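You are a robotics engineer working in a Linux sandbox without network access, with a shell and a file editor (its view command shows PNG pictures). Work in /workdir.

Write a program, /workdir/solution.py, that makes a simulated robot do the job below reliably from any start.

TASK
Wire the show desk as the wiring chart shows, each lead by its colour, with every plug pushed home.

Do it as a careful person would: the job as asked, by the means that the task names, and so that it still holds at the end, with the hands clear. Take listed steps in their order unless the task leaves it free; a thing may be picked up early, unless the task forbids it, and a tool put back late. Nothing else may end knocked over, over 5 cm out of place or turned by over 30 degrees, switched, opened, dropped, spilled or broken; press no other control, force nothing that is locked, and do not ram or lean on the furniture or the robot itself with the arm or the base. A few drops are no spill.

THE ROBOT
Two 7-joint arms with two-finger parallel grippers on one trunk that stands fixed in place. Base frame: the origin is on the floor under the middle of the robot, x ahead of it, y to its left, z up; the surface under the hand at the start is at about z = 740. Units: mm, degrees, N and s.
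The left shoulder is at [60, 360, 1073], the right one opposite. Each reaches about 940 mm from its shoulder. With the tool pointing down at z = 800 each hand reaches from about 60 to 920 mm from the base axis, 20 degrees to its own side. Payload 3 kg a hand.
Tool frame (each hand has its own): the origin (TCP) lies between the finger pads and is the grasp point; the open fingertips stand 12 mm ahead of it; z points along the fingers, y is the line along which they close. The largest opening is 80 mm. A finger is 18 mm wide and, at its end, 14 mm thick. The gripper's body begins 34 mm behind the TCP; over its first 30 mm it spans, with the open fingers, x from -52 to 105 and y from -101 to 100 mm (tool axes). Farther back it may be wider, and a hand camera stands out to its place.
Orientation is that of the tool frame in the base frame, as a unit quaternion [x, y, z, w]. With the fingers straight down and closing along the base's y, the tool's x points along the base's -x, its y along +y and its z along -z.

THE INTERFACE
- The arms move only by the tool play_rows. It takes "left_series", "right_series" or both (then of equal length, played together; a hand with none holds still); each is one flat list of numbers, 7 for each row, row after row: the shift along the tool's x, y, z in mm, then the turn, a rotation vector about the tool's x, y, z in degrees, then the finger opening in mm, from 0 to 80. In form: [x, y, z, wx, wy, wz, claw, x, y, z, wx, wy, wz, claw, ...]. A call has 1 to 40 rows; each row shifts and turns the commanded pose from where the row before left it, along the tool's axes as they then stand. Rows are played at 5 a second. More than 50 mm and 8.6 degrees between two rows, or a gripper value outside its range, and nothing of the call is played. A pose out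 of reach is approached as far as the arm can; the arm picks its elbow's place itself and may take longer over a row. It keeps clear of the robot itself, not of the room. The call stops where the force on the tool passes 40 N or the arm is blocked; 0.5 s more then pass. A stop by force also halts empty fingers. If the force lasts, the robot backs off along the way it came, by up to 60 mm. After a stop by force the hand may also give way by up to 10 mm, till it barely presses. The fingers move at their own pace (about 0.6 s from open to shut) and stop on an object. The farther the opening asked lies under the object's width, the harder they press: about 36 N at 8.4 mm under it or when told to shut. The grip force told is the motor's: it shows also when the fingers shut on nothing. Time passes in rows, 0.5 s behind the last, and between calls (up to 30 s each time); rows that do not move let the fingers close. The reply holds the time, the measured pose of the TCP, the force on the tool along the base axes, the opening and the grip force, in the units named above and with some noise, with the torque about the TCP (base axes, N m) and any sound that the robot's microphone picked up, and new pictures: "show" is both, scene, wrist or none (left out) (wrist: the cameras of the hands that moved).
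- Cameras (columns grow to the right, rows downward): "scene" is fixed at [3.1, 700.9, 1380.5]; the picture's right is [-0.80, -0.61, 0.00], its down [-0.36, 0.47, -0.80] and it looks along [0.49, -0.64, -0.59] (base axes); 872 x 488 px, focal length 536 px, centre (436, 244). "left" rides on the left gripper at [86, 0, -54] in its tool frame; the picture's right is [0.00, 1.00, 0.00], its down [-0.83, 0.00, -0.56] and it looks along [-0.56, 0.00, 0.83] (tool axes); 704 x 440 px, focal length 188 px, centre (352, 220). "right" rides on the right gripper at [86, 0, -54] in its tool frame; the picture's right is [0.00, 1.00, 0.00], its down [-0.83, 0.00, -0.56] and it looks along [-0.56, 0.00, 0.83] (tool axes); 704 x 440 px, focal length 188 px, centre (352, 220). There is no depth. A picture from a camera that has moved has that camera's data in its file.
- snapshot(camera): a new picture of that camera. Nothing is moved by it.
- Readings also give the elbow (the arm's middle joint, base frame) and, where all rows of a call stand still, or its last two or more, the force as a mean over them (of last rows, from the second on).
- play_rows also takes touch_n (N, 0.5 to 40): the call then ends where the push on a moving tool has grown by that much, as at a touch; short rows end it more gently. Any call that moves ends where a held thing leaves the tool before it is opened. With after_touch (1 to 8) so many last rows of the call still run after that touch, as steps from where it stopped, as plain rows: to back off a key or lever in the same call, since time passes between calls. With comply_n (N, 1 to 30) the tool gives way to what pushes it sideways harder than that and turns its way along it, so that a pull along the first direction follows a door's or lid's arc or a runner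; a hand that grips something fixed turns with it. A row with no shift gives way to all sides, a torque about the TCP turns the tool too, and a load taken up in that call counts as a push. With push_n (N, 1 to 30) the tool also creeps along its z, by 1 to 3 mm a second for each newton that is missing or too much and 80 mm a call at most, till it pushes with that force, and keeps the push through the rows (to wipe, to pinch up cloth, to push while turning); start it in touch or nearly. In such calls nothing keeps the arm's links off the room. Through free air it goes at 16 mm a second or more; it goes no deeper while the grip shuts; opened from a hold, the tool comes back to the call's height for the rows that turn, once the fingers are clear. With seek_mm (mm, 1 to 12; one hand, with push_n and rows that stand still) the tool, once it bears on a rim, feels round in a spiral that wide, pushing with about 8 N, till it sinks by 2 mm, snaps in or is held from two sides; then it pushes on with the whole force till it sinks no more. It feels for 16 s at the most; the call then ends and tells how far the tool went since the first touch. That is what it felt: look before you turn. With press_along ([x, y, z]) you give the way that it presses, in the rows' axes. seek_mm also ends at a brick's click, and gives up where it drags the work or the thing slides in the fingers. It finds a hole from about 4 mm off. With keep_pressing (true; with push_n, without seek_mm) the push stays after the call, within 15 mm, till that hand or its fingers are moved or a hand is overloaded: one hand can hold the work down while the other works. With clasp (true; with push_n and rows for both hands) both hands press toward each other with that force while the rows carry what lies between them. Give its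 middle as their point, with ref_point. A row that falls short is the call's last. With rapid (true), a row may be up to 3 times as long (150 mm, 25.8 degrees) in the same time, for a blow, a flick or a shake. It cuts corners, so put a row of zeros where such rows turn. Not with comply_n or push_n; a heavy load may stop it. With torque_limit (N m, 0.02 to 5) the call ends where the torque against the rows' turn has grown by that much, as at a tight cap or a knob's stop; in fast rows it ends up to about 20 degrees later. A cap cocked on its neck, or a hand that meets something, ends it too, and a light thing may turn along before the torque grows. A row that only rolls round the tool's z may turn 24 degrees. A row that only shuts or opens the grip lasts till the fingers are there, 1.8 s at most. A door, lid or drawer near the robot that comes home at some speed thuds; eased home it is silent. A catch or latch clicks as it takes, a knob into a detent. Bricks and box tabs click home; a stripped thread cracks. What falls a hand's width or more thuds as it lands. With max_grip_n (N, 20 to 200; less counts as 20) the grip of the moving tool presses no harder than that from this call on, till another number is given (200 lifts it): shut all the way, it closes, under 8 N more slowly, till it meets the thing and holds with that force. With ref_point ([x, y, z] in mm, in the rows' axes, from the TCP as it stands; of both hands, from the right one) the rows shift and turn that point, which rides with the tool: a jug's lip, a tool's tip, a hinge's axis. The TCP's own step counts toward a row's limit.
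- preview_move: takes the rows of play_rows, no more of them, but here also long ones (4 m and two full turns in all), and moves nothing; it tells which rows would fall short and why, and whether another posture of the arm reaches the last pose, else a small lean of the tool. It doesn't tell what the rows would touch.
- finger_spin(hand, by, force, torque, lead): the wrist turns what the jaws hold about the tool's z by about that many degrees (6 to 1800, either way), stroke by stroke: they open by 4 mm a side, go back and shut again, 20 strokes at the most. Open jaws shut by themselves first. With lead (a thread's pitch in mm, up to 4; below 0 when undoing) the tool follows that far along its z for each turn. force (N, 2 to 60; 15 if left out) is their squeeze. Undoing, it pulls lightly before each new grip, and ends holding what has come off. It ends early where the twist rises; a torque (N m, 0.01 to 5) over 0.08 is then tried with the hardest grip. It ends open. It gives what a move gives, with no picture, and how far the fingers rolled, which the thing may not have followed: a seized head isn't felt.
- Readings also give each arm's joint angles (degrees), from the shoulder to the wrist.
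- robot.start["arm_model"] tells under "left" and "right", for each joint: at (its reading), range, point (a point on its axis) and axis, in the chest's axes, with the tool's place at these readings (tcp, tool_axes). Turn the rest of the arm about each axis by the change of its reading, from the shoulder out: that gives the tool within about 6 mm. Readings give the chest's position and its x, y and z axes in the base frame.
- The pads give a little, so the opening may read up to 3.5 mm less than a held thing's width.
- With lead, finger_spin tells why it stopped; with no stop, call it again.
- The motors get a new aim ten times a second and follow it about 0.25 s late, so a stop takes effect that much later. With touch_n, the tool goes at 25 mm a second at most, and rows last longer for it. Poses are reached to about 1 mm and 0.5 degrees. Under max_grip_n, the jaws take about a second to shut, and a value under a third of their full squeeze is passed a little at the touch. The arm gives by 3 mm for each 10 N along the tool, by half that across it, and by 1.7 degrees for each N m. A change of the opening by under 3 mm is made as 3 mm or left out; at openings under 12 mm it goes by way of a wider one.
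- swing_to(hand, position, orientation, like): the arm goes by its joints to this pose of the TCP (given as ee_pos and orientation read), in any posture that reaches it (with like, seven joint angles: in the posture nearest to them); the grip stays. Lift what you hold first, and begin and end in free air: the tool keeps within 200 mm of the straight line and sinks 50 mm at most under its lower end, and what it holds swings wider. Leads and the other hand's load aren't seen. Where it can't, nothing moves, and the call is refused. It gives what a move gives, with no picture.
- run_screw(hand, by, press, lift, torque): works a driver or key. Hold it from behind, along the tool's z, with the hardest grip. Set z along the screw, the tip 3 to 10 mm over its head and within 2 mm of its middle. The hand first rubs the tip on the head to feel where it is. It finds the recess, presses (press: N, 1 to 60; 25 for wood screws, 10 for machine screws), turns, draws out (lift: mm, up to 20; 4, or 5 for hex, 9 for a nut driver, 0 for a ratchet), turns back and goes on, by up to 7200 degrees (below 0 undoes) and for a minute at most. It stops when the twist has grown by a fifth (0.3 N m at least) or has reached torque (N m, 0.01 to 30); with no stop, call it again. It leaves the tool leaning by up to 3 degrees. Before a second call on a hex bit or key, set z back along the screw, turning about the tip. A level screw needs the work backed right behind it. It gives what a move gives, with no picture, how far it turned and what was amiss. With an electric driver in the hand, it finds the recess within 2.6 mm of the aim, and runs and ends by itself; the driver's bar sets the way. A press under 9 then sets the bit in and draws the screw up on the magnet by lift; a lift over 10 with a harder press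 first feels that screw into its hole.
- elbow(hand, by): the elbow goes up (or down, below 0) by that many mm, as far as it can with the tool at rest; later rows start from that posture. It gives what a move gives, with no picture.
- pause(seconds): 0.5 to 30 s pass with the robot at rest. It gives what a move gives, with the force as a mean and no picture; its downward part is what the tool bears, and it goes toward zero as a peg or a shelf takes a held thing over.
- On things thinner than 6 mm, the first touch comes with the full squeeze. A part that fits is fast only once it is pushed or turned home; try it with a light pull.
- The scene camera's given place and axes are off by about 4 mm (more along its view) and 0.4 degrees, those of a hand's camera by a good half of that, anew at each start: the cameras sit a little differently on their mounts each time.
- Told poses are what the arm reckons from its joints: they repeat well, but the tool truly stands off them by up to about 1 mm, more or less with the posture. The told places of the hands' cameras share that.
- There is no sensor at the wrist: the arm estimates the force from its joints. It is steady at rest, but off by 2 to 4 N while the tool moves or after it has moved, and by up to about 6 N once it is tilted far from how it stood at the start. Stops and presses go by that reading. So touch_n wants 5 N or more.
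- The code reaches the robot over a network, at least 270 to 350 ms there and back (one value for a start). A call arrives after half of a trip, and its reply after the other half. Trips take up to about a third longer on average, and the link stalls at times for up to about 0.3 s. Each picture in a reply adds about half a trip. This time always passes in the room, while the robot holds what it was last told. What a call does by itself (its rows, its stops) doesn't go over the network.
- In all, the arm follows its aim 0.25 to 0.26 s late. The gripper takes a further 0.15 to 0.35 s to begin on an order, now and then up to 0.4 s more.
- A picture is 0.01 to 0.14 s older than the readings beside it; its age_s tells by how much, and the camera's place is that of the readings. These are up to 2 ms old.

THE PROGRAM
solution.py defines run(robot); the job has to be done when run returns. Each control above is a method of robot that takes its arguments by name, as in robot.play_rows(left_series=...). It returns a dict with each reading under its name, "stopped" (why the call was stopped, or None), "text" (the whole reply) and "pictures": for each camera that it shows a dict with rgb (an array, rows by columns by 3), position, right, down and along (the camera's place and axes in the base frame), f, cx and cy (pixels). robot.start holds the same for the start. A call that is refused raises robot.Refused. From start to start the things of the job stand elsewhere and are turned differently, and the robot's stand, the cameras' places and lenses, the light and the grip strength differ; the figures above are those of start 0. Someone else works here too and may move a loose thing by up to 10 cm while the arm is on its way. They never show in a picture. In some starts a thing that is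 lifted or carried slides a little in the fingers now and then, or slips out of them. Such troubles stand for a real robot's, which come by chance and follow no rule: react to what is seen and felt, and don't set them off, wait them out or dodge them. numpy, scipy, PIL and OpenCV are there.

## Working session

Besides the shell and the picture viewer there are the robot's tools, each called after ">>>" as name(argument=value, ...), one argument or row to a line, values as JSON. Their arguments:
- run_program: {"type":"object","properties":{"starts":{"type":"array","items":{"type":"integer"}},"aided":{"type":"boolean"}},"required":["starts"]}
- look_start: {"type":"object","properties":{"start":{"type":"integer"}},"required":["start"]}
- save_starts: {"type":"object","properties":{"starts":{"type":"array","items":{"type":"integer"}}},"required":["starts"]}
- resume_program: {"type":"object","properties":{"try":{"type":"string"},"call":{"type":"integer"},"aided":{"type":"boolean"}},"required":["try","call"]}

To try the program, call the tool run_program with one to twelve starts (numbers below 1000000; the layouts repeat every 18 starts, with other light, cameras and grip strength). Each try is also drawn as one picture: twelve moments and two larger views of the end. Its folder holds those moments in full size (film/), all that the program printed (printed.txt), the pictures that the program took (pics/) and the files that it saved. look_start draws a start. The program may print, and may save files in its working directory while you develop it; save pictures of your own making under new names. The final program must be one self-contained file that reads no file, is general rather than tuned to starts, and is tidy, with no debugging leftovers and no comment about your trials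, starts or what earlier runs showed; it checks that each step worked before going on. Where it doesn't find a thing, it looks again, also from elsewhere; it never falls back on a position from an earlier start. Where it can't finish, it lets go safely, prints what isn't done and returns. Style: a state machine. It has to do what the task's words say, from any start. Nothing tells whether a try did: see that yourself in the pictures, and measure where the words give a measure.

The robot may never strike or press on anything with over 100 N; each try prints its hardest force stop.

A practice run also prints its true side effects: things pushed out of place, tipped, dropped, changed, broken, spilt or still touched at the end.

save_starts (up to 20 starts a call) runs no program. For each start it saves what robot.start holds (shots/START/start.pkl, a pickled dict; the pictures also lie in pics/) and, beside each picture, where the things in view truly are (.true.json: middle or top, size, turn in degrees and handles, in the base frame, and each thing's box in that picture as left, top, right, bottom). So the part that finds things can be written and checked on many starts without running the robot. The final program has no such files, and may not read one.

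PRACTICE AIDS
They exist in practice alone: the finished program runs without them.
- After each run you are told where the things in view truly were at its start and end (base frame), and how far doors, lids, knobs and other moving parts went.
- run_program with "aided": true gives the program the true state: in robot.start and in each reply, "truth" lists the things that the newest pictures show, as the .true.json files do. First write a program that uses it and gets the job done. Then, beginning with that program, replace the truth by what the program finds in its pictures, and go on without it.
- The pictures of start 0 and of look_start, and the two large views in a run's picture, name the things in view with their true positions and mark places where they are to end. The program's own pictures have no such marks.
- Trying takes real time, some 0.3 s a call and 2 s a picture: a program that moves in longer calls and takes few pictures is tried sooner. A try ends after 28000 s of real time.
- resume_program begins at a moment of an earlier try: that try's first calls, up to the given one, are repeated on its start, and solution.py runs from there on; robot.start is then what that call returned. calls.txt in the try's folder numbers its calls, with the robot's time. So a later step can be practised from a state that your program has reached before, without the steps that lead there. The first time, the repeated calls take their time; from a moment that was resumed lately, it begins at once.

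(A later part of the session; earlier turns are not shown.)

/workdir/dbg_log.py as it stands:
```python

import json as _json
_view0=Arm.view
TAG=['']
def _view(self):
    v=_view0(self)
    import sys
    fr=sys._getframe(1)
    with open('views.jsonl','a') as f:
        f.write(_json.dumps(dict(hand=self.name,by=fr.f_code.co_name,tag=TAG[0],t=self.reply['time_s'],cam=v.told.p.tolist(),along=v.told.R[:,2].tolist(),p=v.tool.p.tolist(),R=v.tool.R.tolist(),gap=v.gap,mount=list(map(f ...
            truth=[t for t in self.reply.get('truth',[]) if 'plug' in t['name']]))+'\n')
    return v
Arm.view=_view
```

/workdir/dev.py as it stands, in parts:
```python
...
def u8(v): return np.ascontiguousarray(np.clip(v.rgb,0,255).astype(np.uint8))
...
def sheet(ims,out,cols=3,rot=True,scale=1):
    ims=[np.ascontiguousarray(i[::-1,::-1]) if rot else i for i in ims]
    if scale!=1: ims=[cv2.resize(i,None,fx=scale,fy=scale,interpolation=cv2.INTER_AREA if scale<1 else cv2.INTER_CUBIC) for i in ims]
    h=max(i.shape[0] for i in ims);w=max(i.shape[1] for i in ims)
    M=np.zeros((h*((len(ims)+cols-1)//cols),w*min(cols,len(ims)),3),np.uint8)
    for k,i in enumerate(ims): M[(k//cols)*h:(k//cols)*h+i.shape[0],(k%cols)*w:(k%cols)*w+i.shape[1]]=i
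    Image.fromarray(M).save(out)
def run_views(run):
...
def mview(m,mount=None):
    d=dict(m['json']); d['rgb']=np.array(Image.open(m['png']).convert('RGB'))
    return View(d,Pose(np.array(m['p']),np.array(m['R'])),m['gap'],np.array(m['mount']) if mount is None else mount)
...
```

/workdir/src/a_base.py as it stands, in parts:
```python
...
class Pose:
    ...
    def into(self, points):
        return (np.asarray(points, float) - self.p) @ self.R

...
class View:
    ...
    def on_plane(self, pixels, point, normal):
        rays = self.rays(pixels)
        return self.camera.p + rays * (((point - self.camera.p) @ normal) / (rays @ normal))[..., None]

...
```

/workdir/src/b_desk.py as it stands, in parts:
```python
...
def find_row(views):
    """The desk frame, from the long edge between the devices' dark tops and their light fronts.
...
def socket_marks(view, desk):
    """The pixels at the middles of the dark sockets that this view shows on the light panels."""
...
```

View /workdir/v/a.png

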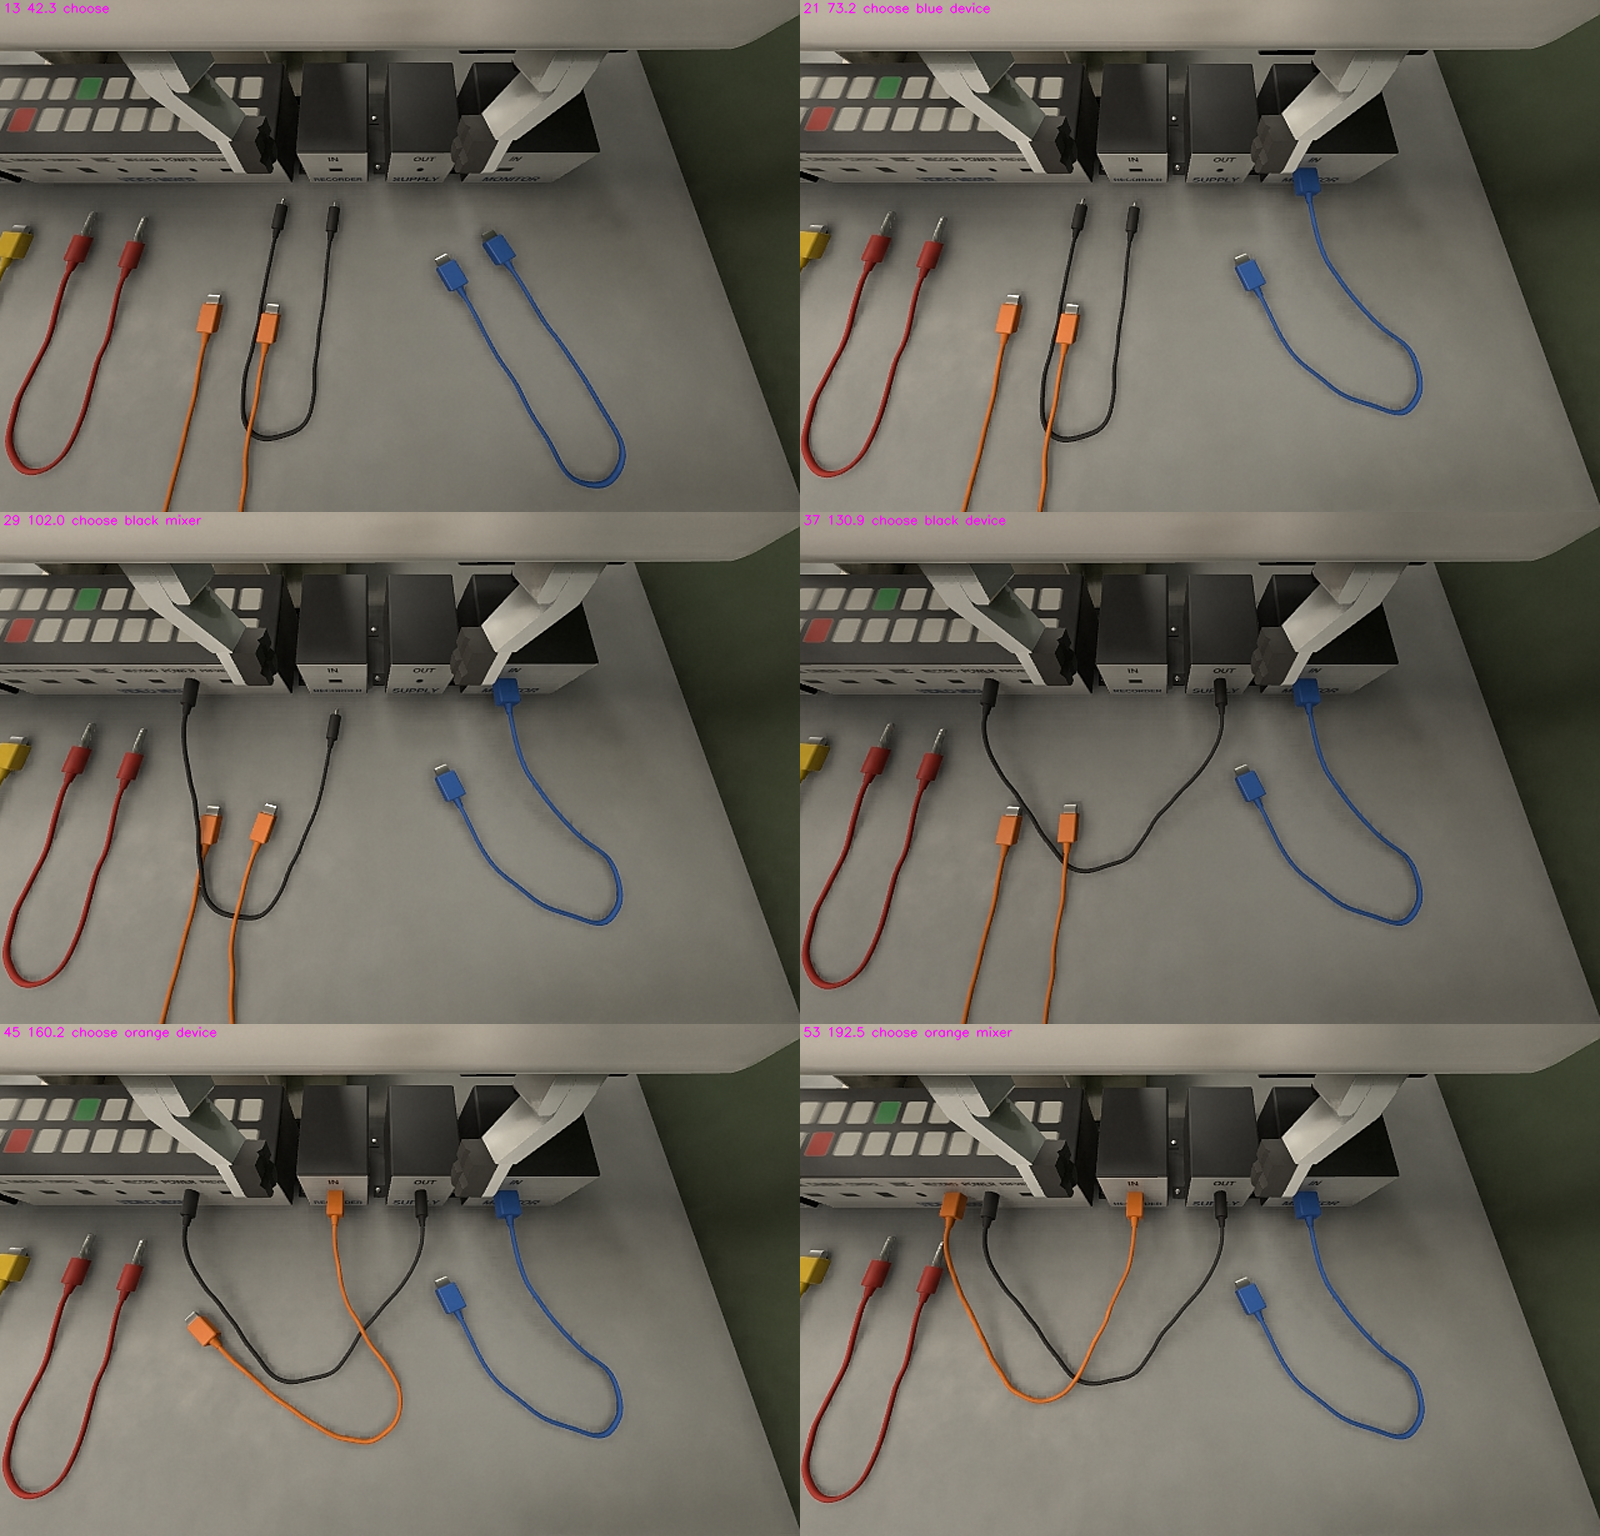

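```bash
cd /workdir && cat > t4.py <<'E'
from dev import *
ims=[]
for run in ('005_start4','005_start8'):
    V=run_views(run); desk=find_row([mview(V[0]),mview(V[1])]); print(run,desk.p,desk.yaw)
    for m in V[3:13]:
        v=mview(m); M=socket_marks(v,desk)
        print(m['hand'],desk.into(v.camera.p),[int(desk.into(v.on_plane(p,desk.p,desk.R[:,0]))[1]) for p in M])
    for m in V[6:8]:
        v=mview(m); im=u8(v)
        for p in socket_marks(v,desk): cv2.circle(im,tuple(int(x) for x in p),9,(255,0,255),1)
        ims.append(im)
sheet(ims,'v/a.png',2)
E
python3 t4.py
```

```text
005_start4 [696. -96.   0.] 0.0
left [-206.5   20.9  863.5] [98, 60, 173, 136, 22, -14, -52, -90, -166]
left [-182.6   13.5  863.4] [99, 61, 175, 137, -13, 23, -51, -89]
left [-181.2  226.8  863.4] [345, 98, 255, 60, 173, 136]
left [-180.5  386.8  862.7] [346, 392, 256]
left [-188.4  226.8  863.5] [348, 100, 257, 62, 176, 138]
right [-204.6  -20.8  864.3] [95, 57, 171, 133, 19, -19, -57, -96, -174]
right [-180.9  -14.6  864.9] [96, 58, 134, -18, 19, -57, -96, -174]
right [-180.6 -227.1  864.4] [-262, -353, -56, -94, -172]
right [-180.3 -386.8  864.4] [-261, -351]
right [-186.6 -227.3  864.7] [-93, -171, -262, -354]
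005_start8 [598. -92.   0.] 0.0
left [-206.    21.2  863.7] [59, -176, -18, -57, -96, 20, 178, 138]
left [-182.3   15.1  863.2] [98, 58, -20, 19, -59, -99, 178, 138]
left [-181.3  227.4  863.3] [94, 56, 350, 257, 133, 172]
left [-181.1  387.6  863.6] [346, 253, 393]
left [-188.3  227.   863.8] [90, 349, 254, 169, 130]
right [-203.5  -21.8  864.2] [94, 56, -170, 171, 132, 19, -18, -56, -94]
right [-181.5  -13.   864.8] [93, 55, -20, -172, 131, 17, -58, -96]
right [-180.3 -225.2  863.7] [-259, -349, -54, -170, -92]
right [-180.  -385.5  863.8] [-259, -350]
right [-186.4 -226.2  865. ] [-58, -263, -352, -96, -173]
```

View /workdir/v/a.png

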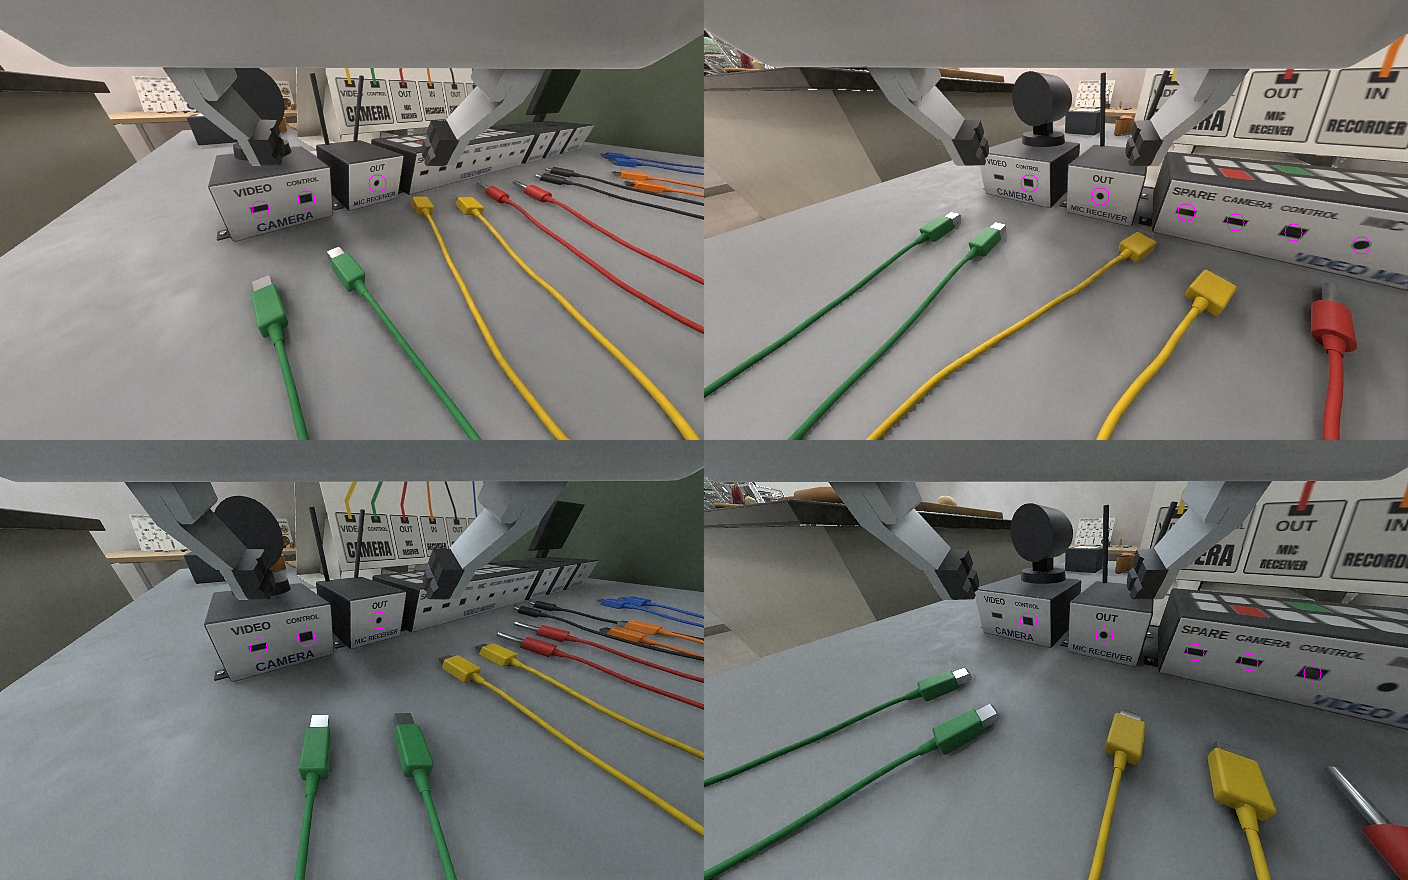

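```bash
cd /workdir && mkdir -p old && cp -r src old/src1 && cp dev.py dbg_job.py dbg_log.py old/ && rm src/* &&
cat > src/a_base.py <<'E'
"""Wire the show desk as its chart shows.

The program finds the row of devices, reads the chart and measures the sockets.  Then it looks
over the leads, chooses the next plug so that no cord comes to lie on one that is still loose, and
pushes it home, till the pictures show every plug in its socket.

Lengths are in mm and angles in degrees.  Poses are in the desk frame: its origin lies on the table
at the middle of the devices' fronts, with x into the panels, y to the left and z up.
"""
import itertools
from dataclasses import dataclass
from functools import cached_property

import cv2
import numpy as np
from scipy import ndimage
from scipy.optimize import least_squares
from scipy.spatial.transform import Rotation
from scipy.special import expit

TABLE_HEIGHT = 740.0
DEVICE_HEIGHT, SOCKET_HEIGHT = 60.0, 32.0
MIXER_PORTS, DEVICE_PORTS = 8, 6

BODY, BOOT = 28.0, 10.0             # lengths of a plug's body and of its strain relief
CORD_RADIUS, CORD_LENGTH = 2.2, 400.0


@dataclass(frozen=True)
class Kind:
    """A lead's colour (hue; None for black) and the shape of its plugs."""
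    hue: float
    width: float
    height: float
    tip: float
    round: bool


KINDS = {
    'yellow': Kind(46.0, 21.0, 12.0, 9.0, False),
    'green': Kind(135.0, 16.0, 14.0, 13.0, False),
    'red': Kind(2.0, 15.0, 15.0, 30.0, True),
    'orange': Kind(25.0, 17.0, 11.0, 9.0, False),
    'black': Kind(None, 13.0, 13.0, 10.0, True),
    'blue': Kind(218.0, 21.0, 12.0, 9.0, False),
}
COLOURS = list(KINDS)


# ---------------------------------------------------------------------------------- geometry

def turn(axes, *angles):
    return Rotation.from_euler(axes, [angles], degrees=True).as_matrix()[0]


def heading(yaw):
    yaw = np.radians(yaw)
    return np.stack([np.cos(yaw), np.sin(yaw), np.zeros_like(yaw)], axis=-1)


def bearing(vector):
    return np.degrees(np.arctan2(vector[1], vector[0]))


def wrap(angle, period=360.0):
    return (angle + period / 2) % period - period / 2


def box(xs, ys, zs):
    """All points with these x, y and z values."""
    return np.stack(np.meshgrid(xs, ys, zs, indexing='ij'), axis=-1).reshape(-1, 3).astype(float)


def outside(x, y, back, front, half_width):
    """How far points lie outside a rectangle along the x axis; below 0 within it."""
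    along, across = np.maximum(back - x, x - front), np.abs(y) - half_width
    return np.hypot(np.maximum(along, 0), np.maximum(across, 0)) + np.minimum(np.maximum(along, across), 0)


@dataclass(eq=False)
class Pose:
    """A place and the axes that go with it."""
    p: np.ndarray
    R: np.ndarray

    def out(self, points):
        return np.asarray(points, float) @ self.R.T + self.p

    def into(self, points):
        return (np.asarray(points, float) - self.p) @ self.R

    def __matmul__(self, other):
        return Pose(self.out(other.p), self.R @ other.R)

    def inverse(self):
        return Pose(-self.p @ self.R, self.R.T)

    def shifted(self, shift):
        return Pose(self.p + shift, self.R)

    def at_height(self, z):
        return Pose(np.array([self.p[0], self.p[1], z]), self.R)

    def nudged(self, change):
        """Shifted by change[:3] and turned by change[3:], both along its own axes."""
        change = np.asarray(change, float)
        return self @ Pose(change[:3], Rotation.from_rotvec(change[3:], degrees=True).as_matrix())

    @property
    def yaw(self):
        return bearing(self.R[:, 0])

    @property
    def pitch(self):
        """How far the x axis points upward."""
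        return np.degrees(np.arcsin(np.clip(self.R[2, 0], -1, 1)))


def level(x, y, z, yaw=0.0):
    """The upright pose at this place that faces along yaw."""
    c, s, _ = heading(yaw)
    return Pose(np.array([x, y, z], float), np.array([[c, -s, 0.0], [s, c, 0.0], [0.0, 0.0, 1.0]]))


def tool_at(x, y, z, yaw=0.0, tilt=0.0):
    """Fingers down, camera behind them, facing along yaw; tilt swings the fingers forward."""
    c, s, _ = heading(tilt)
    return level(x, y, z, yaw) @ Pose(np.zeros(3), np.array([[-c, 0.0, s], [0.0, 1.0, 0.0], [-s, 0.0, -c]]))


def facing(tool):
    return bearing(tool.R[:, 1]) - 90.0

E
cat > src/b_view.py <<'E'

# ---------------------------------------------------------------------------------- pictures

HUE_BANDS = {                       # lowest hue, highest hue, least chroma against the grey level
    'yellow': (36, 66, 0.30), 'green': (100, 170, 0.15), 'red': (-20, 13, 0.25),
    'orange': (13, 36, 0.40), 'blue': (195, 245, 0.22),
}


def pixel_values(image, pixels, beyond=0.0):
    """The image's values at these (column, row) places, between pixels too."""
    if image.ndim == 3:
        return np.stack([pixel_values(image[..., k], pixels, beyond) for k in range(3)], axis=-1)
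    return ndimage.map_coordinates(image, [pixels[..., 1], pixels[..., 0]], np.float32, 1, cval=beyond)


def disc(size):
    return cv2.getStructuringElement(cv2.MORPH_ELLIPSE, (size, size))


class Paint:
    """Which pixels of a picture have which lead's colour, once its greys are made neutral."""

    def __init__(self, rgb, usable, span):
        """span: a width in pixels that no black thing of interest fills."""
        grey = rgb.mean(axis=2)
        plain = usable & (grey > 0.8 * np.median(grey[usable])) & (np.ptp(rgb, axis=2) < 0.3 * grey)
        white = np.median(rgb[plain if plain.sum() > 200 else usable], axis=0)
        self.rgb = cv2.GaussianBlur((rgb / np.maximum(white, 1)).astype(np.float32), (0, 0), 0.6)
        self.grey = self.rgb.mean(axis=2)
        hue = cv2.cvtColor(self.rgb, cv2.COLOR_RGB2HSV)[..., 0]
        spread = np.ptp(self.rgb, axis=2)
        chroma = spread / np.clip(self.grey * 1.4, 0.5, 1.0)
        self.masks = {colour: ((hue - low) % 360 < high - low) & (chroma > least) & usable
                      for colour, (low, high, least) in HUE_BANDS.items()}
        self.hued = np.any(list(self.masks.values()), axis=0)
        ground = cv2.morphologyEx(np.minimum(self.grey, 1.15), cv2.MORPH_CLOSE, disc(int(span) | 1))
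        self.masks['black'] = (self.grey < 0.6 * ground) & (spread < 0.13) & usable & ~self.hued
        self._strengths = {'black': -np.log(self.grey + 0.1) / 0.8}

    def foreign(self, colour):
        return self.hued & ~self.masks[colour]

    def strength(self, colour):
        """An image that is about 1 on this colour and 0 on the greys around it."""
        if colour not in self._strengths:
            mix = np.cos(np.radians(KINDS[colour].hue - np.array([0, 120, 240])))
            tint = self.rgb @ mix.astype(np.float32) / np.sqrt(self.grey + 0.05)
            tint[self.foreign(colour)] = 0
            own = self.masks[colour]
            self._strengths[colour] = np.clip(tint / (np.median(tint[own]) if own.any() else 1.0), -0.2, 1.0)
        return self._strengths[colour]


class View:
    """A hand camera's picture, with the camera's pose corrected for the error of its mount."""

    def __init__(self, picture, frame, tool, gap, mount):
        self.rgb = np.asarray(picture['rgb'])[..., :3].astype(np.float32)
        self.grey = self.rgb.mean(axis=2)
        u, _, v = np.linalg.svd(np.column_stack([picture[k] for k in ('right', 'down', 'along')]))
        self.told = frame.inverse() @ Pose(np.asarray(picture['position'], float), u @ v)
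        self.camera = self.told.nudged(mount)
        self.f = float(picture['f'])
        self.centre = np.array([picture['cx'], picture['cy']]) - 0.5
        self.tool, self.gap = tool, gap
        self.open = self._past_gripper()

    @cached_property
    def paint(self):
        return Paint(self.rgb, self.open, np.clip(45 * self.f / self.camera.p[2], 25, 75))

    def project(self, points, camera=None):
        q = (camera or self.camera).into(points)
        return self.centre + self.f * q[..., :2] / np.maximum(q[..., 2:], 1e-3)

    def on_panel(self, pixel):
        """The point of the devices' fronts that shows at this pixel."""
        ray = self.camera.R @ [*(pixel - self.centre) / self.f, 1.0]
        return self.camera.p - ray * self.camera.p[0] / ray[0]

    def sample(self, image, points, beyond=0.0):
        return pixel_values(image, self.project(points), beyond)

    def sees(self, points):
        return self.sample(self.open, points) > 0.99

    def outline(self, points):
        """The convex outline of these points in the picture."""
        return cv2.convexHull(self.project(points).astype(np.float32))[:, 0]

    def stencil(self, *solids):
        """The pixels that these convex solids cover."""
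        mask = np.zeros(self.grey.shape, np.uint8)
        for solid in solids:
            corners = np.clip(self.outline(solid), -4000, 4000)
            cv2.fillConvexPoly(mask, np.round(corners * 16).astype(np.int32), 1, shift=4)
        return mask.astype(bool)

    def _past_gripper(self):
        solids = [box([-25, 25], [-110, 110], [-60, -32])]
        for side in (-1, 1):
            inner = self.gap / 2 - 3
            pad = box([-12, 12], side * (inner + np.array([0, 20])), [-13, 15])
            root = box([-14, 14], side * (inner + np.array([6, 36])), [-40, -24])
            solids += [pad, np.vstack([pad[pad[:, 2] < 0], root])]
        return ~self.stencil(*(self.tool.out(solid) for solid in solids))


def colour_share(views, colour, points, covered=0.0):
    """For each point, the share of the views that show this colour there.

    Another lead's colour, which may lie over it, counts as the share covered.
    """
    own = seen = 0.0
    for view in views:
        pixels = view.project(points)
        own = own + pixel_values(view.paint.masks[colour], pixels)
        if covered:
            own = own + covered * pixel_values(view.paint.foreign(colour), pixels)
        seen = seen + pixel_values(view.open, pixels)
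    return own / np.maximum(seen, 1.0)

E
cat > src/c_desk.py <<'E'

# ---------------------------------------------------------------------------------- the devices

def find_row(views):
    """The desk frame, from the long edge between the devices' dark tops and their light fronts.

    None where no such edge shows.
    """
    along, depth = np.arange(-600.0, 601.0, 4.0), np.arange(330.0, 900.0, 2.0)
    grid = np.stack(np.broadcast_arrays(depth[:, None], along, DEVICE_HEIGHT), axis=-1)
    logs = [np.where(view.open, np.log(view.grey + 8), np.nan) for view in views]
    best = (0.0, None, None, None)
    for yaw in np.arange(-30.0, 30.1, 1.0):
        points = grid @ turn('Z', yaw).T
        edge = np.zeros(grid.shape[:2])
        for view, log in zip(views, logs):
            light = view.sample(log, points, np.nan)
            front = np.roll(light, 2, axis=0)
            top = np.maximum(np.roll(light, -2, axis=0), np.roll(light, -4, axis=0))
            edge = np.maximum(edge, np.clip(np.nan_to_num(front - top) / 0.6, 0, 1) ** 2)
        score = edge[5:-5].sum(axis=1)
        k = int(score.argmax()) + 5
        if score.max() > best[0]:
            best = (score.max(), yaw, depth[k], edge[k - 2:k + 3].max(axis=0))
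    score, yaw, front, edge = best
    if score < 70:
        return None
    runs, _ = ndimage.label(ndimage.binary_closing(ndimage.binary_opening(edge > 0.3, [1] * 4), [1] * 25))
    span = along[runs == np.bincount(runs[runs > 0]).argmax()]
    return level(0, 0, 0, yaw) @ level(front, (span[0] + span[-1]) / 2, 0)


def socket_marks(view):
    """The pixels at the middles of the dark sockets that this view shows on the light panels."""
    cell = 0.5
    along = view.camera.p[1] + np.arange(230.0, -230.0, -cell)
    height = SOCKET_HEIGHT + np.arange(24.0, -24.0, -cell)
    points = np.stack(np.broadcast_arrays(0.0, along, height[:, None]), axis=-1)
    light = cv2.GaussianBlur(view.sample(view.grey, points), (0, 0), 1.0)
    seen = view.sees(points)
    panel = np.minimum(*(cv2.morphologyEx(light, cv2.MORPH_CLOSE, np.ones(size, np.uint8))
                         for size in ((29, 41), (1, 45))))
    dark = 1 - light / np.maximum(panel, 1)
    blobs, _ = ndimage.label(ndimage.binary_opening(dark > 0.25, disc(7)))
    marks = []
    for k, (rows, cols) in enumerate(ndimage.find_objects(blobs), 1):
        blob = blobs == k
        tall, wide = (rows.stop - rows.start) * cell, (cols.stop - cols.start) * cell
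        if not (4 <= tall <= 14 and 5 <= wide <= 20 and blob[rows, cols].mean() > 0.65):
            continue
        near = ndimage.binary_dilation(blob, iterations=4)
        ring = ndimage.binary_dilation(near, iterations=5) & ~near
        if not seen[ring].all() or np.percentile(light[ring], 5) < 0.72 * np.median(light[ring]):
            continue
        weight = np.clip(dark / np.median(dark[blob]) - 0.25, 0, 0.5) * near
        middle = np.tensordot(weight, points, 2) / weight.sum()
        if abs(middle[2] - SOCKET_HEIGHT) < 13:
            marks.append(view.project(middle))
    return marks


def measure_sockets(views):
    """Fits one camera's mount error and the line of sockets to views from several sides.

    Returns the mount error, the corrected desk frame and the sockets' y from left to right, or None.
    """
    mount = np.zeros(6)
    for _ in range(2):
        marks = []
        for view in views:
            view.camera = view.told.nudged(mount)
            marks += [(view.on_panel(pixel)[1], view, pixel) for pixel in socket_marks(view)]
        marks.sort(key=lambda mark: -mark[0])
        cuts = np.flatnonzero(np.diff([mark[0] for mark in marks]) < -14) + 1
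        groups = [[marks[k] for k in group] for group in np.split(np.arange(len(marks)), cuts) if len(group) >= 2]
        if len(groups) < 5:
            return None

        def errors(x):
            cameras = {view: view.told.nudged(x[:6]) for view in views}
            points = level(x[6], 0, 0, x[7]).out(box([0], x[8:], [SOCKET_HEIGHT]))
            misses = [(view.project(point, cameras[view]) - pixel) / 0.4
                      for point, group in zip(points, groups) for _, view, pixel in group]
            return np.concatenate([*misses, x[:3] / 5.0, x[3:6] / 0.3])

        first = [*mount, 0.0, 0.0, *(np.median([mark[0] for mark in group]) for group in groups)]
        fit = least_squares(errors, first, loss='soft_l1')
        mount = fit.x[:6]
    if np.median(np.abs(fit.fun[:-6])) > 2.0:
        return None
    return mount, level(fit.x[6], 0, 0, fit.x[7]), fit.x[8:]


def read_chart(view):
    """For each colour, the number of its port on the mixer and on the devices, from the left.

    None unless the whole chart shows.
    """
    along, rise = np.arange(340.0, -340.0, -1.0), np.arange(340.0, 0.0, -1.0)[:, None]
    easel = np.stack(np.broadcast_arrays(110 + 0.5 * rise, along, DEVICE_HEIGHT + 0.87 * rise), axis=-1)
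    paint = Paint(view.sample(view.rgb, easel), view.sees(easel), 41)
    ends = []
    for colour in HUE_BANDS:
        parts, _ = ndimage.label(paint.masks[colour])
        strokes = []
        for k, (rows, _) in enumerate(ndimage.find_objects(parts), 1):
            part, tall = parts == k, rows.stop - rows.start
            if tall > 40 and part.sum() < 20 * tall:
                strokes.append([(np.flatnonzero(part[row]).mean(), row) for row in (rows.start, rows.stop - 1)])
        ends += sorted(strokes, key=lambda stroke: stroke[0][1] - stroke[1][1])[:1]
    if len(ends) < 3:
        return None
    upper, lower = np.transpose(ends, (1, 0, 2))
    mixer, devices = read_ports(paint, upper, 1, MIXER_PORTS), read_ports(paint, lower, -1, DEVICE_PORTS)
    return mixer and devices and {colour: (mixer[colour], devices[colour]) for colour in COLOURS}


def read_ports(paint, ends, inward, count):
    """The number of the port at which each colour's line ends, along one row of the chart's ports."""
    ink = paint.rgb.min(axis=2)
    slope = np.median([(a[1] - b[1]) / (a[0] - b[0] + 1e-6) for a, b in itertools.combinations(ends, 2)])
    cols = np.arange(ink.shape[1], dtype=float)
    rows = slope * cols + np.median(ends[:, 1] - slope * ends[:, 0])
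    light = np.min([pixel_values(ink, np.column_stack([cols, rows - inward * d])) for d in (0, 2)], axis=0)
    left, right = int(ends[:, 0].min()), int(ends[:, 0].max())
    runs, _ = ndimage.label(light < 0.6 * np.median(light[left:right + 1]))
    width = np.median(np.bincount(runs)[runs[ends[:, 0].astype(int)]])
    ports = [(run.start + run.stop) // 2 for run, in ndimage.find_objects(runs)
             if 0.7 * width < run.stop - run.start < 1.4 * width and left - 8 * width < run.start < right + 8 * width]
    found = []
    for number, col in enumerate(ports):
        first, last = sorted(int(rows[col] + inward * width * d) for d in (0.65, 1.1))
        stub = np.s_[first:last + 1, max(col - 5, 0):col + 6]
        share = {colour: paint.masks[colour][stub].mean() for colour in COLOURS}
        colour = max(share, key=share.get)
        if share[colour] > 0.2:
            found.append((colour, number))
    return dict(found) if len(ports) == count and len(found) == len(dict(found)) == len(COLOURS) else None

E
cat > src/d_plug.py <<'E'

# ---------------------------------------------------------------------------------- the plugs
# A plug's frame has its origin in the middle of the body, x toward the tip and z up.

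ON_TABLE = np.array([6.0, 6.0, 2.0, 4.0, 3.0, 12.0])    # how far a fit may stray: shifts, turns
UNDER_HAND = np.array([4.0, 4.0, 0.3, 1.0, 1.0, 6.0])
IN_HAND = np.array([1.0, 0.4, 4.0, 1.0, 8.0, 1.5])
IN_SOCKET = np.array([6.0, 1.0, 1.0, 1.0, 2.0, 2.0])


def rod(radii_at):
    """The rims of a round solid along x, from pairs of x and radius."""
    angles = np.linspace(0, 2 * np.pi, 24, endpoint=False)
    return np.vstack([np.column_stack([np.full(24, x), r * np.cos(angles), r * np.sin(angles)])
                      for x, r in radii_at])


def body_points(kind):
    if kind.round:
        r, x = kind.width / 2, BODY / 2
        return rod([(-x, r - 0.5), (0.5 - x, r), (x - 0.5, r), (x, r - 0.5)])
    half, bevel = np.array([BODY, kind.width, kind.height]) / 2, 1.3
    return np.vstack([box([-1, 1], [-1, 1], [-1, 1]) * (half - bevel * (1 - axis)) for axis in np.eye(3)])


def tip_points(kind):
    if kind.round:
        return rod([(BODY / 2, 3.2), (BODY / 2 + kind.tip, 3.2)])
    return box([BODY / 2, BODY / 2 + kind.tip], np.array([-1, 1]) * (kind.width / 2 - 2.5),
               np.array([-1, 1]) * (kind.height / 2 - 2.5))


BOOT_POINTS = rod([(-BODY / 2, 3.4), (-BODY / 2 - BOOT, 2.6)])


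@dataclass(eq=False)
class Plug:
    colour: str
    pose: Pose
    match: float = 0.0              # the share of its outline that the pictures bear out

    @property
    def kind(self):
        return KINDS[self.colour]

    def top(self):
        """Points all over the top of the body, the boot and the tip."""
        kind, half = self.kind, BODY / 2
        across = np.linspace(-1, 1, 5)
        return self.pose.out(np.vstack([
            box(np.linspace(-half, half, 8), across * kind.width / 2, [kind.height / 2]),
            box(np.arange(-half - BOOT, half + kind.tip + 1, 3), across[::2] * 3.4, [3.4])]))


def outline_edges(view, colour, pose, span):
    """Points on the outline of a plug at this pose, and where the picture has an edge near each.

    Returns the points in the plug's frame, the outline's normals, the edges' pixels and their
    weights, or None where too little of the outline shows.
    """
    kind, paint = KINDS[colour], view.paint
    body = body_points(kind)
    corners = view.project(pose.out(body)).astype(np.float32)
    hull = cv2.convexHull(corners, returnPoints=False)[:, 0]
    if not 15 < cv2.arcLength(corners[hull], True) < 900:
        return None
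    points, normals = [], []
    for a, b in zip(hull, np.roll(hull, -1)):
        du, dv = corners[b] - corners[a]
        length = np.hypot(du, dv)
        count = max(int(round(length / 1.5)), int(length > 0.7))
        points += [body[a] + (body[b] - body[a]) * (k + 0.5) / count for k in range(count)]
        normals += [np.array([dv, -du]) / (length + 1e-9)] * count
    points, normals = np.array(points), np.array(normals)
    pixels = view.project(pose.out(points))
    covers = [view.outline(pose.out(BOOT_POINTS))]
    if colour == 'black':
        covers.append(view.outline(pose.out(tip_points(kind))))
    free = np.array([all(cv2.pointPolygonTest(cover, tuple(map(float, pixel)), True) < -1.5 for cover in covers)
                     for pixel in pixels + normals])
    hidden = ~view.open | paint.foreign(colour)
    free &= pixel_values(hidden, pixels + 1.5 * normals, 1.0) + pixel_values(hidden, pixels - normals, 1.0) < 0.2
    if free.sum() < 8:
        return None
    points, normals, pixels = points[free], normals[free], pixels[free]
    steps = np.arange(-span - 1, span + 1.01, 0.25)
    profile = pixel_values(paint.strength(colour), pixels[:, None] + steps[:, None] * normals[:, None])
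    drop, steps = profile[:, :-8] - profile[:, 8:], steps[4:-4]
    peak = (drop * (1 - 0.3 * (steps / span) ** 2)).argmax(axis=1)
    height = drop[np.arange(len(peak)), peak]
    near = np.clip(drop - 0.7 * height[:, None], 0, None) * (np.abs(steps - steps[peak][:, None]) < 1.6)
    edges = pixels + normals * ((near @ steps) / (near.sum(axis=1) + 1e-9))[:, None]
    return points, normals, edges, np.clip(height / 0.3, 0, 1) * (height > 0.1)


def fit_plug(views, colour, guess, freedom, reach=5.0):
    """Moves a plug from the guessed pose till its outline lies on the pictures' edges."""
    change, match = np.zeros(7), 0.0      # the pose's change, and the outline's swell in pixels
    freedom = np.append(freedom, 0.4)
    for span in (reach, reach, 3.0, 2.0, 2.0):
        found = [(view, outline_edges(view, colour, guess.nudged(change[:6]), span)) for view in views]
        found = [(view, *edges) for view, edges in found if edges]
        if not found:
            return Plug(colour, guess)
        weight = np.concatenate([edges[-1] for edges in found])

        def misses(x):
            pose = guess.nudged(x[:6])
            return x[6] + np.concatenate([((view.project(pose.out(points)) - edges) * normals).sum(axis=1)
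                                          for view, points, normals, edges, _ in found])

        change = least_squares(lambda x: np.concatenate([misses(x) * weight / 0.7, x / freedom]),
                               change, loss='soft_l1', xtol=1e-3, ftol=1e-3, max_nfev=8).x
        match = np.mean(weight * (np.abs(misses(change)) < 1.0))
    return Plug(colour, guess.nudged(change[:6]), match)


def body_share(views, plug):
    """How much of the plug's body shows its colour."""
    inside = box(np.linspace(-11, 11, 7), np.linspace(-1, 1, 3) * (plug.kind.width / 2 - 3), [0])
    return colour_share(views, plug.colour, plug.pose.out(inside), 0.5).mean()


def tail_share(views, plug):
    """How well the pictures show a cord of the plug's colour behind it and none ahead of it."""
    steps = np.arange(3.0, 28.0, 2.0)
    bends = np.arange(-4, 5)[:, None] * 2.0 * (np.clip(steps - BOOT, 0, None) / 18) ** 1.5
    line = np.stack(np.broadcast_arrays(BODY / 2 + steps, bends, -steps / 12), axis=-1)
    behind, ahead = (colour_share(views, plug.colour, plug.pose.out(line * [way, 1, 1]), 0.5).mean(axis=1).max()
                     for way in (-1, 1))
    return behind - 0.5 * ahead


def find_plugs(views, colour, area):
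    """The loose plugs of this colour in this area of the table, best first."""
    kind = KINDS[colour]
    points = area.grid(kind.height / 2)
    fill = ndimage.gaussian_filter(colour_share(views, colour, points), 4.0 / area.cell)
    fill -= 0.5 * ndimage.uniform_filter(fill, int(50 / area.cell))
    peaks = np.argwhere((fill > 0.45) & (fill == ndimage.maximum_filter(fill, int(18 / area.cell))))
    inside = box(np.linspace(-12, 12, 7), np.linspace(-1, 1, 3) * (kind.width / 2 - 2), [0])
    beside = box(np.linspace(-12, 12, 7), np.array([-1, 1]) * (kind.width / 2 + 4), [0])
    tail = box(np.arange(-17, -38, -4), [0], [-1])
    axes = np.array([level(0, 0, 0, yaw).R for yaw in range(0, 360, 6)])
    shifts = box(np.arange(-9, 10, 3), [-2, 0, 2], [0])
    plugs = []
    for peak in sorted(map(tuple, peaks), key=lambda peak: -fill[peak])[:7]:
        if any(np.linalg.norm(plug.pose.p - points[peak]) < 14 for plug in plugs):
            continue

        def cover(local):
            places = np.einsum('yij,skj->yski', axes, shifts[:, None] + local) + points[peak]
            return colour_share(views, colour, places).mean(axis=2)

        score = cover(inside) - 0.6 * cover(beside) + 0.5 * cover(tail) - 0.3 * cover(tail[:2] * [-1, 1, 1])
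        k, j = np.unravel_index(score.argmax(), score.shape)
        plug = fit_plug(views, colour, Pose(points[peak] + axes[k] @ shifts[j], axes[k]), ON_TABLE)
        reverse = Plug(colour, plug.pose.nudged([0, 0, 0, 0, 0, 180]), plug.match)
        plug = max(plug, reverse, key=lambda way: tail_share(views, way))
        if (plug.match > 0.55 and kind.height / 2 - 3 < plug.pose.p[2] < 24 and plug.pose.p[0] < -5
                and body_share(views, plug) > 0.6 and tail_share(views, plug) > 0.2):
            plugs.append(plug)
    plugs.sort(key=lambda plug: -plug.match)
    return [plug for k, plug in enumerate(plugs)
            if all(np.linalg.norm(plug.pose.p - better.pose.p) > 11 for better in plugs[:k])]

E
cat > src/e_cords.py <<'E'

# ---------------------------------------------------------------------------------- the cords

class Area:
    """The part of the table before the devices that one arm looks after, as a grid."""
    cell = 2.0

    def __init__(self, side):
        self.xs = np.arange(-330.0, -7.0, self.cell)
        self.ys = np.arange(-340.0, 340.0, self.cell) + 220.0 * side

    def grid(self, z):
        return np.stack(np.broadcast_arrays(self.xs[:, None], self.ys, z), axis=-1)

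    def cells(self, points):
        """The (column, row) places of these points in the grid."""
        return (points[..., [1, 0]] - [self.ys[0], self.xs[0]]) / self.cell


class Cords:
    """Where each lead lies or hangs: the points in space that all views leave to its colour."""

    def __init__(self, views, area):
        self.area = area
        heights = np.arange(CORD_RADIUS, SOCKET_HEIGHT + 12, 3.0)[:, None, None]
        space = np.stack([area.grid(z) for z in heights.ravel()])
        codes = [self._codes(view, space) for view in views]
        possible = np.all(codes, axis=0)
        self.points, self.maps = {}, {}
        for bit, colour in enumerate(COLOURS):
            filled = possible & (sum(code >> bit & 1 for code in codes) >= 2)
            flat = filled[0]
            aloft = filled & (ndimage.distance_transform_edt(~flat) * area.cell > 3 + 0.4 * heights)
            count = aloft.sum(axis=0)
            height = np.where(count, (aloft * heights).sum(axis=0) / np.maximum(count, 1), CORD_RADIUS)
            self.maps[colour] = flat | (count > 1)
            self.points[colour] = area.grid(height)[self.maps[colour]]

    @staticmethod
    def _codes(view, points):
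        """One bit for each colour that the view shows at a point, and all bits where it can't see."""
        image = np.where(view.open, 0, 128).astype(np.uint8)
        for bit, colour in enumerate(COLOURS):
            image |= cv2.dilate(view.paint.masks[colour].astype(np.uint8), disc(3)) << bit
        pixels = view.project(points)
        return ndimage.map_coordinates(image, [pixels[..., 1], pixels[..., 0]], order=0, cval=128)

    def trace(self, plug, length):
        """Follows the cord from this plug's boot; returns poses 5 mm apart that face along it."""
        ridge = ndimage.gaussian_filter(self.maps[plug.colour].astype(np.float32), 1.2)
        here = level(*plug.pose.out([-BODY / 2 - BOOT, 0, 0])[:2], 0, plug.pose.yaw + 180)
        bends = np.arange(-40.0, 41.0, 4.0)
        path, found = [], 0
        while len(path) < min(length / 5, found + 5):
            probes = here.p + heading(here.yaw + bends)[:, None] * np.array([[4.0], [7.0], [10.0], [13.0]])
            score = pixel_values(ridge, self.area.cells(probes)).mean(axis=1) - 0.002 * np.abs(bends)
            yaw = here.yaw + bends[score.argmax()]
            here = level(*(here.p + 5 * heading(yaw)), yaw)
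            path.append(here)
            if pixel_values(ridge, self.area.cells(here.p[None]))[0] > 0.3:
                found = len(path)
        return path[:found]

    def around(self, plug, tail=30.0):
        """For each colour, its points without this plug itself and the first stretch of its cord."""
        kind, half = plug.kind, BODY / 2
        points = dict(self.points)
        own = points[plug.colour]
        x, y, _ = plug.pose.into(own).T
        keep = outside(x, y, -half - BOOT, half, kind.width / 2) > 7
        for step in self.trace(plug, tail):
            keep &= np.hypot(*(own - step.p)[:, :2].T) > 7
        points[plug.colour] = own[keep]
        x, y, _ = plug.pose.into(points['black']).T       # a metal tip and shadows may look black
        points['black'] = points['black'][outside(x, y, half, half + kind.tip, kind.width / 2 - 2) > 4]
        return points


def guess_cord(first, second, bend_y):
    """The likely run of a cord between two plug poses: a V with its bend at this y.

    Returns its points, and how unsure each is.
    """
    a, b = (pose.out([[-BODY / 2 - BOOT, 0, 0], [-BODY / 2 - BOOT - 10, 0, 0]]) for pose in (first, second))
    bends = box(min(a[1, 0], b[1, 0]) - np.arange(0.0, 220.0, 4.0), [bend_y], [0])
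    lengths = np.linalg.norm(bends - a[1], axis=1) + np.linalg.norm(bends - b[1], axis=1)
    corners = np.vstack([a, bends[np.abs(lengths - CORD_LENGTH).argmin()], b[::-1]])
    run = np.append(0, np.cumsum(np.linalg.norm(np.diff(corners, axis=0), axis=1)))
    along = np.linspace(0, run[-1], 81)
    points = np.column_stack([np.interp(along, run, corners[:, k]) for k in range(3)])
    sag = np.maximum(first.p[2] - 0.3 * along, second.p[2] - 0.3 * along[::-1])
    points[:, 2] = np.maximum(sag, CORD_RADIUS)
    return points, 2.0 + 0.06 * np.minimum(along, along[::-1])

E
```

```text
(no output)
```

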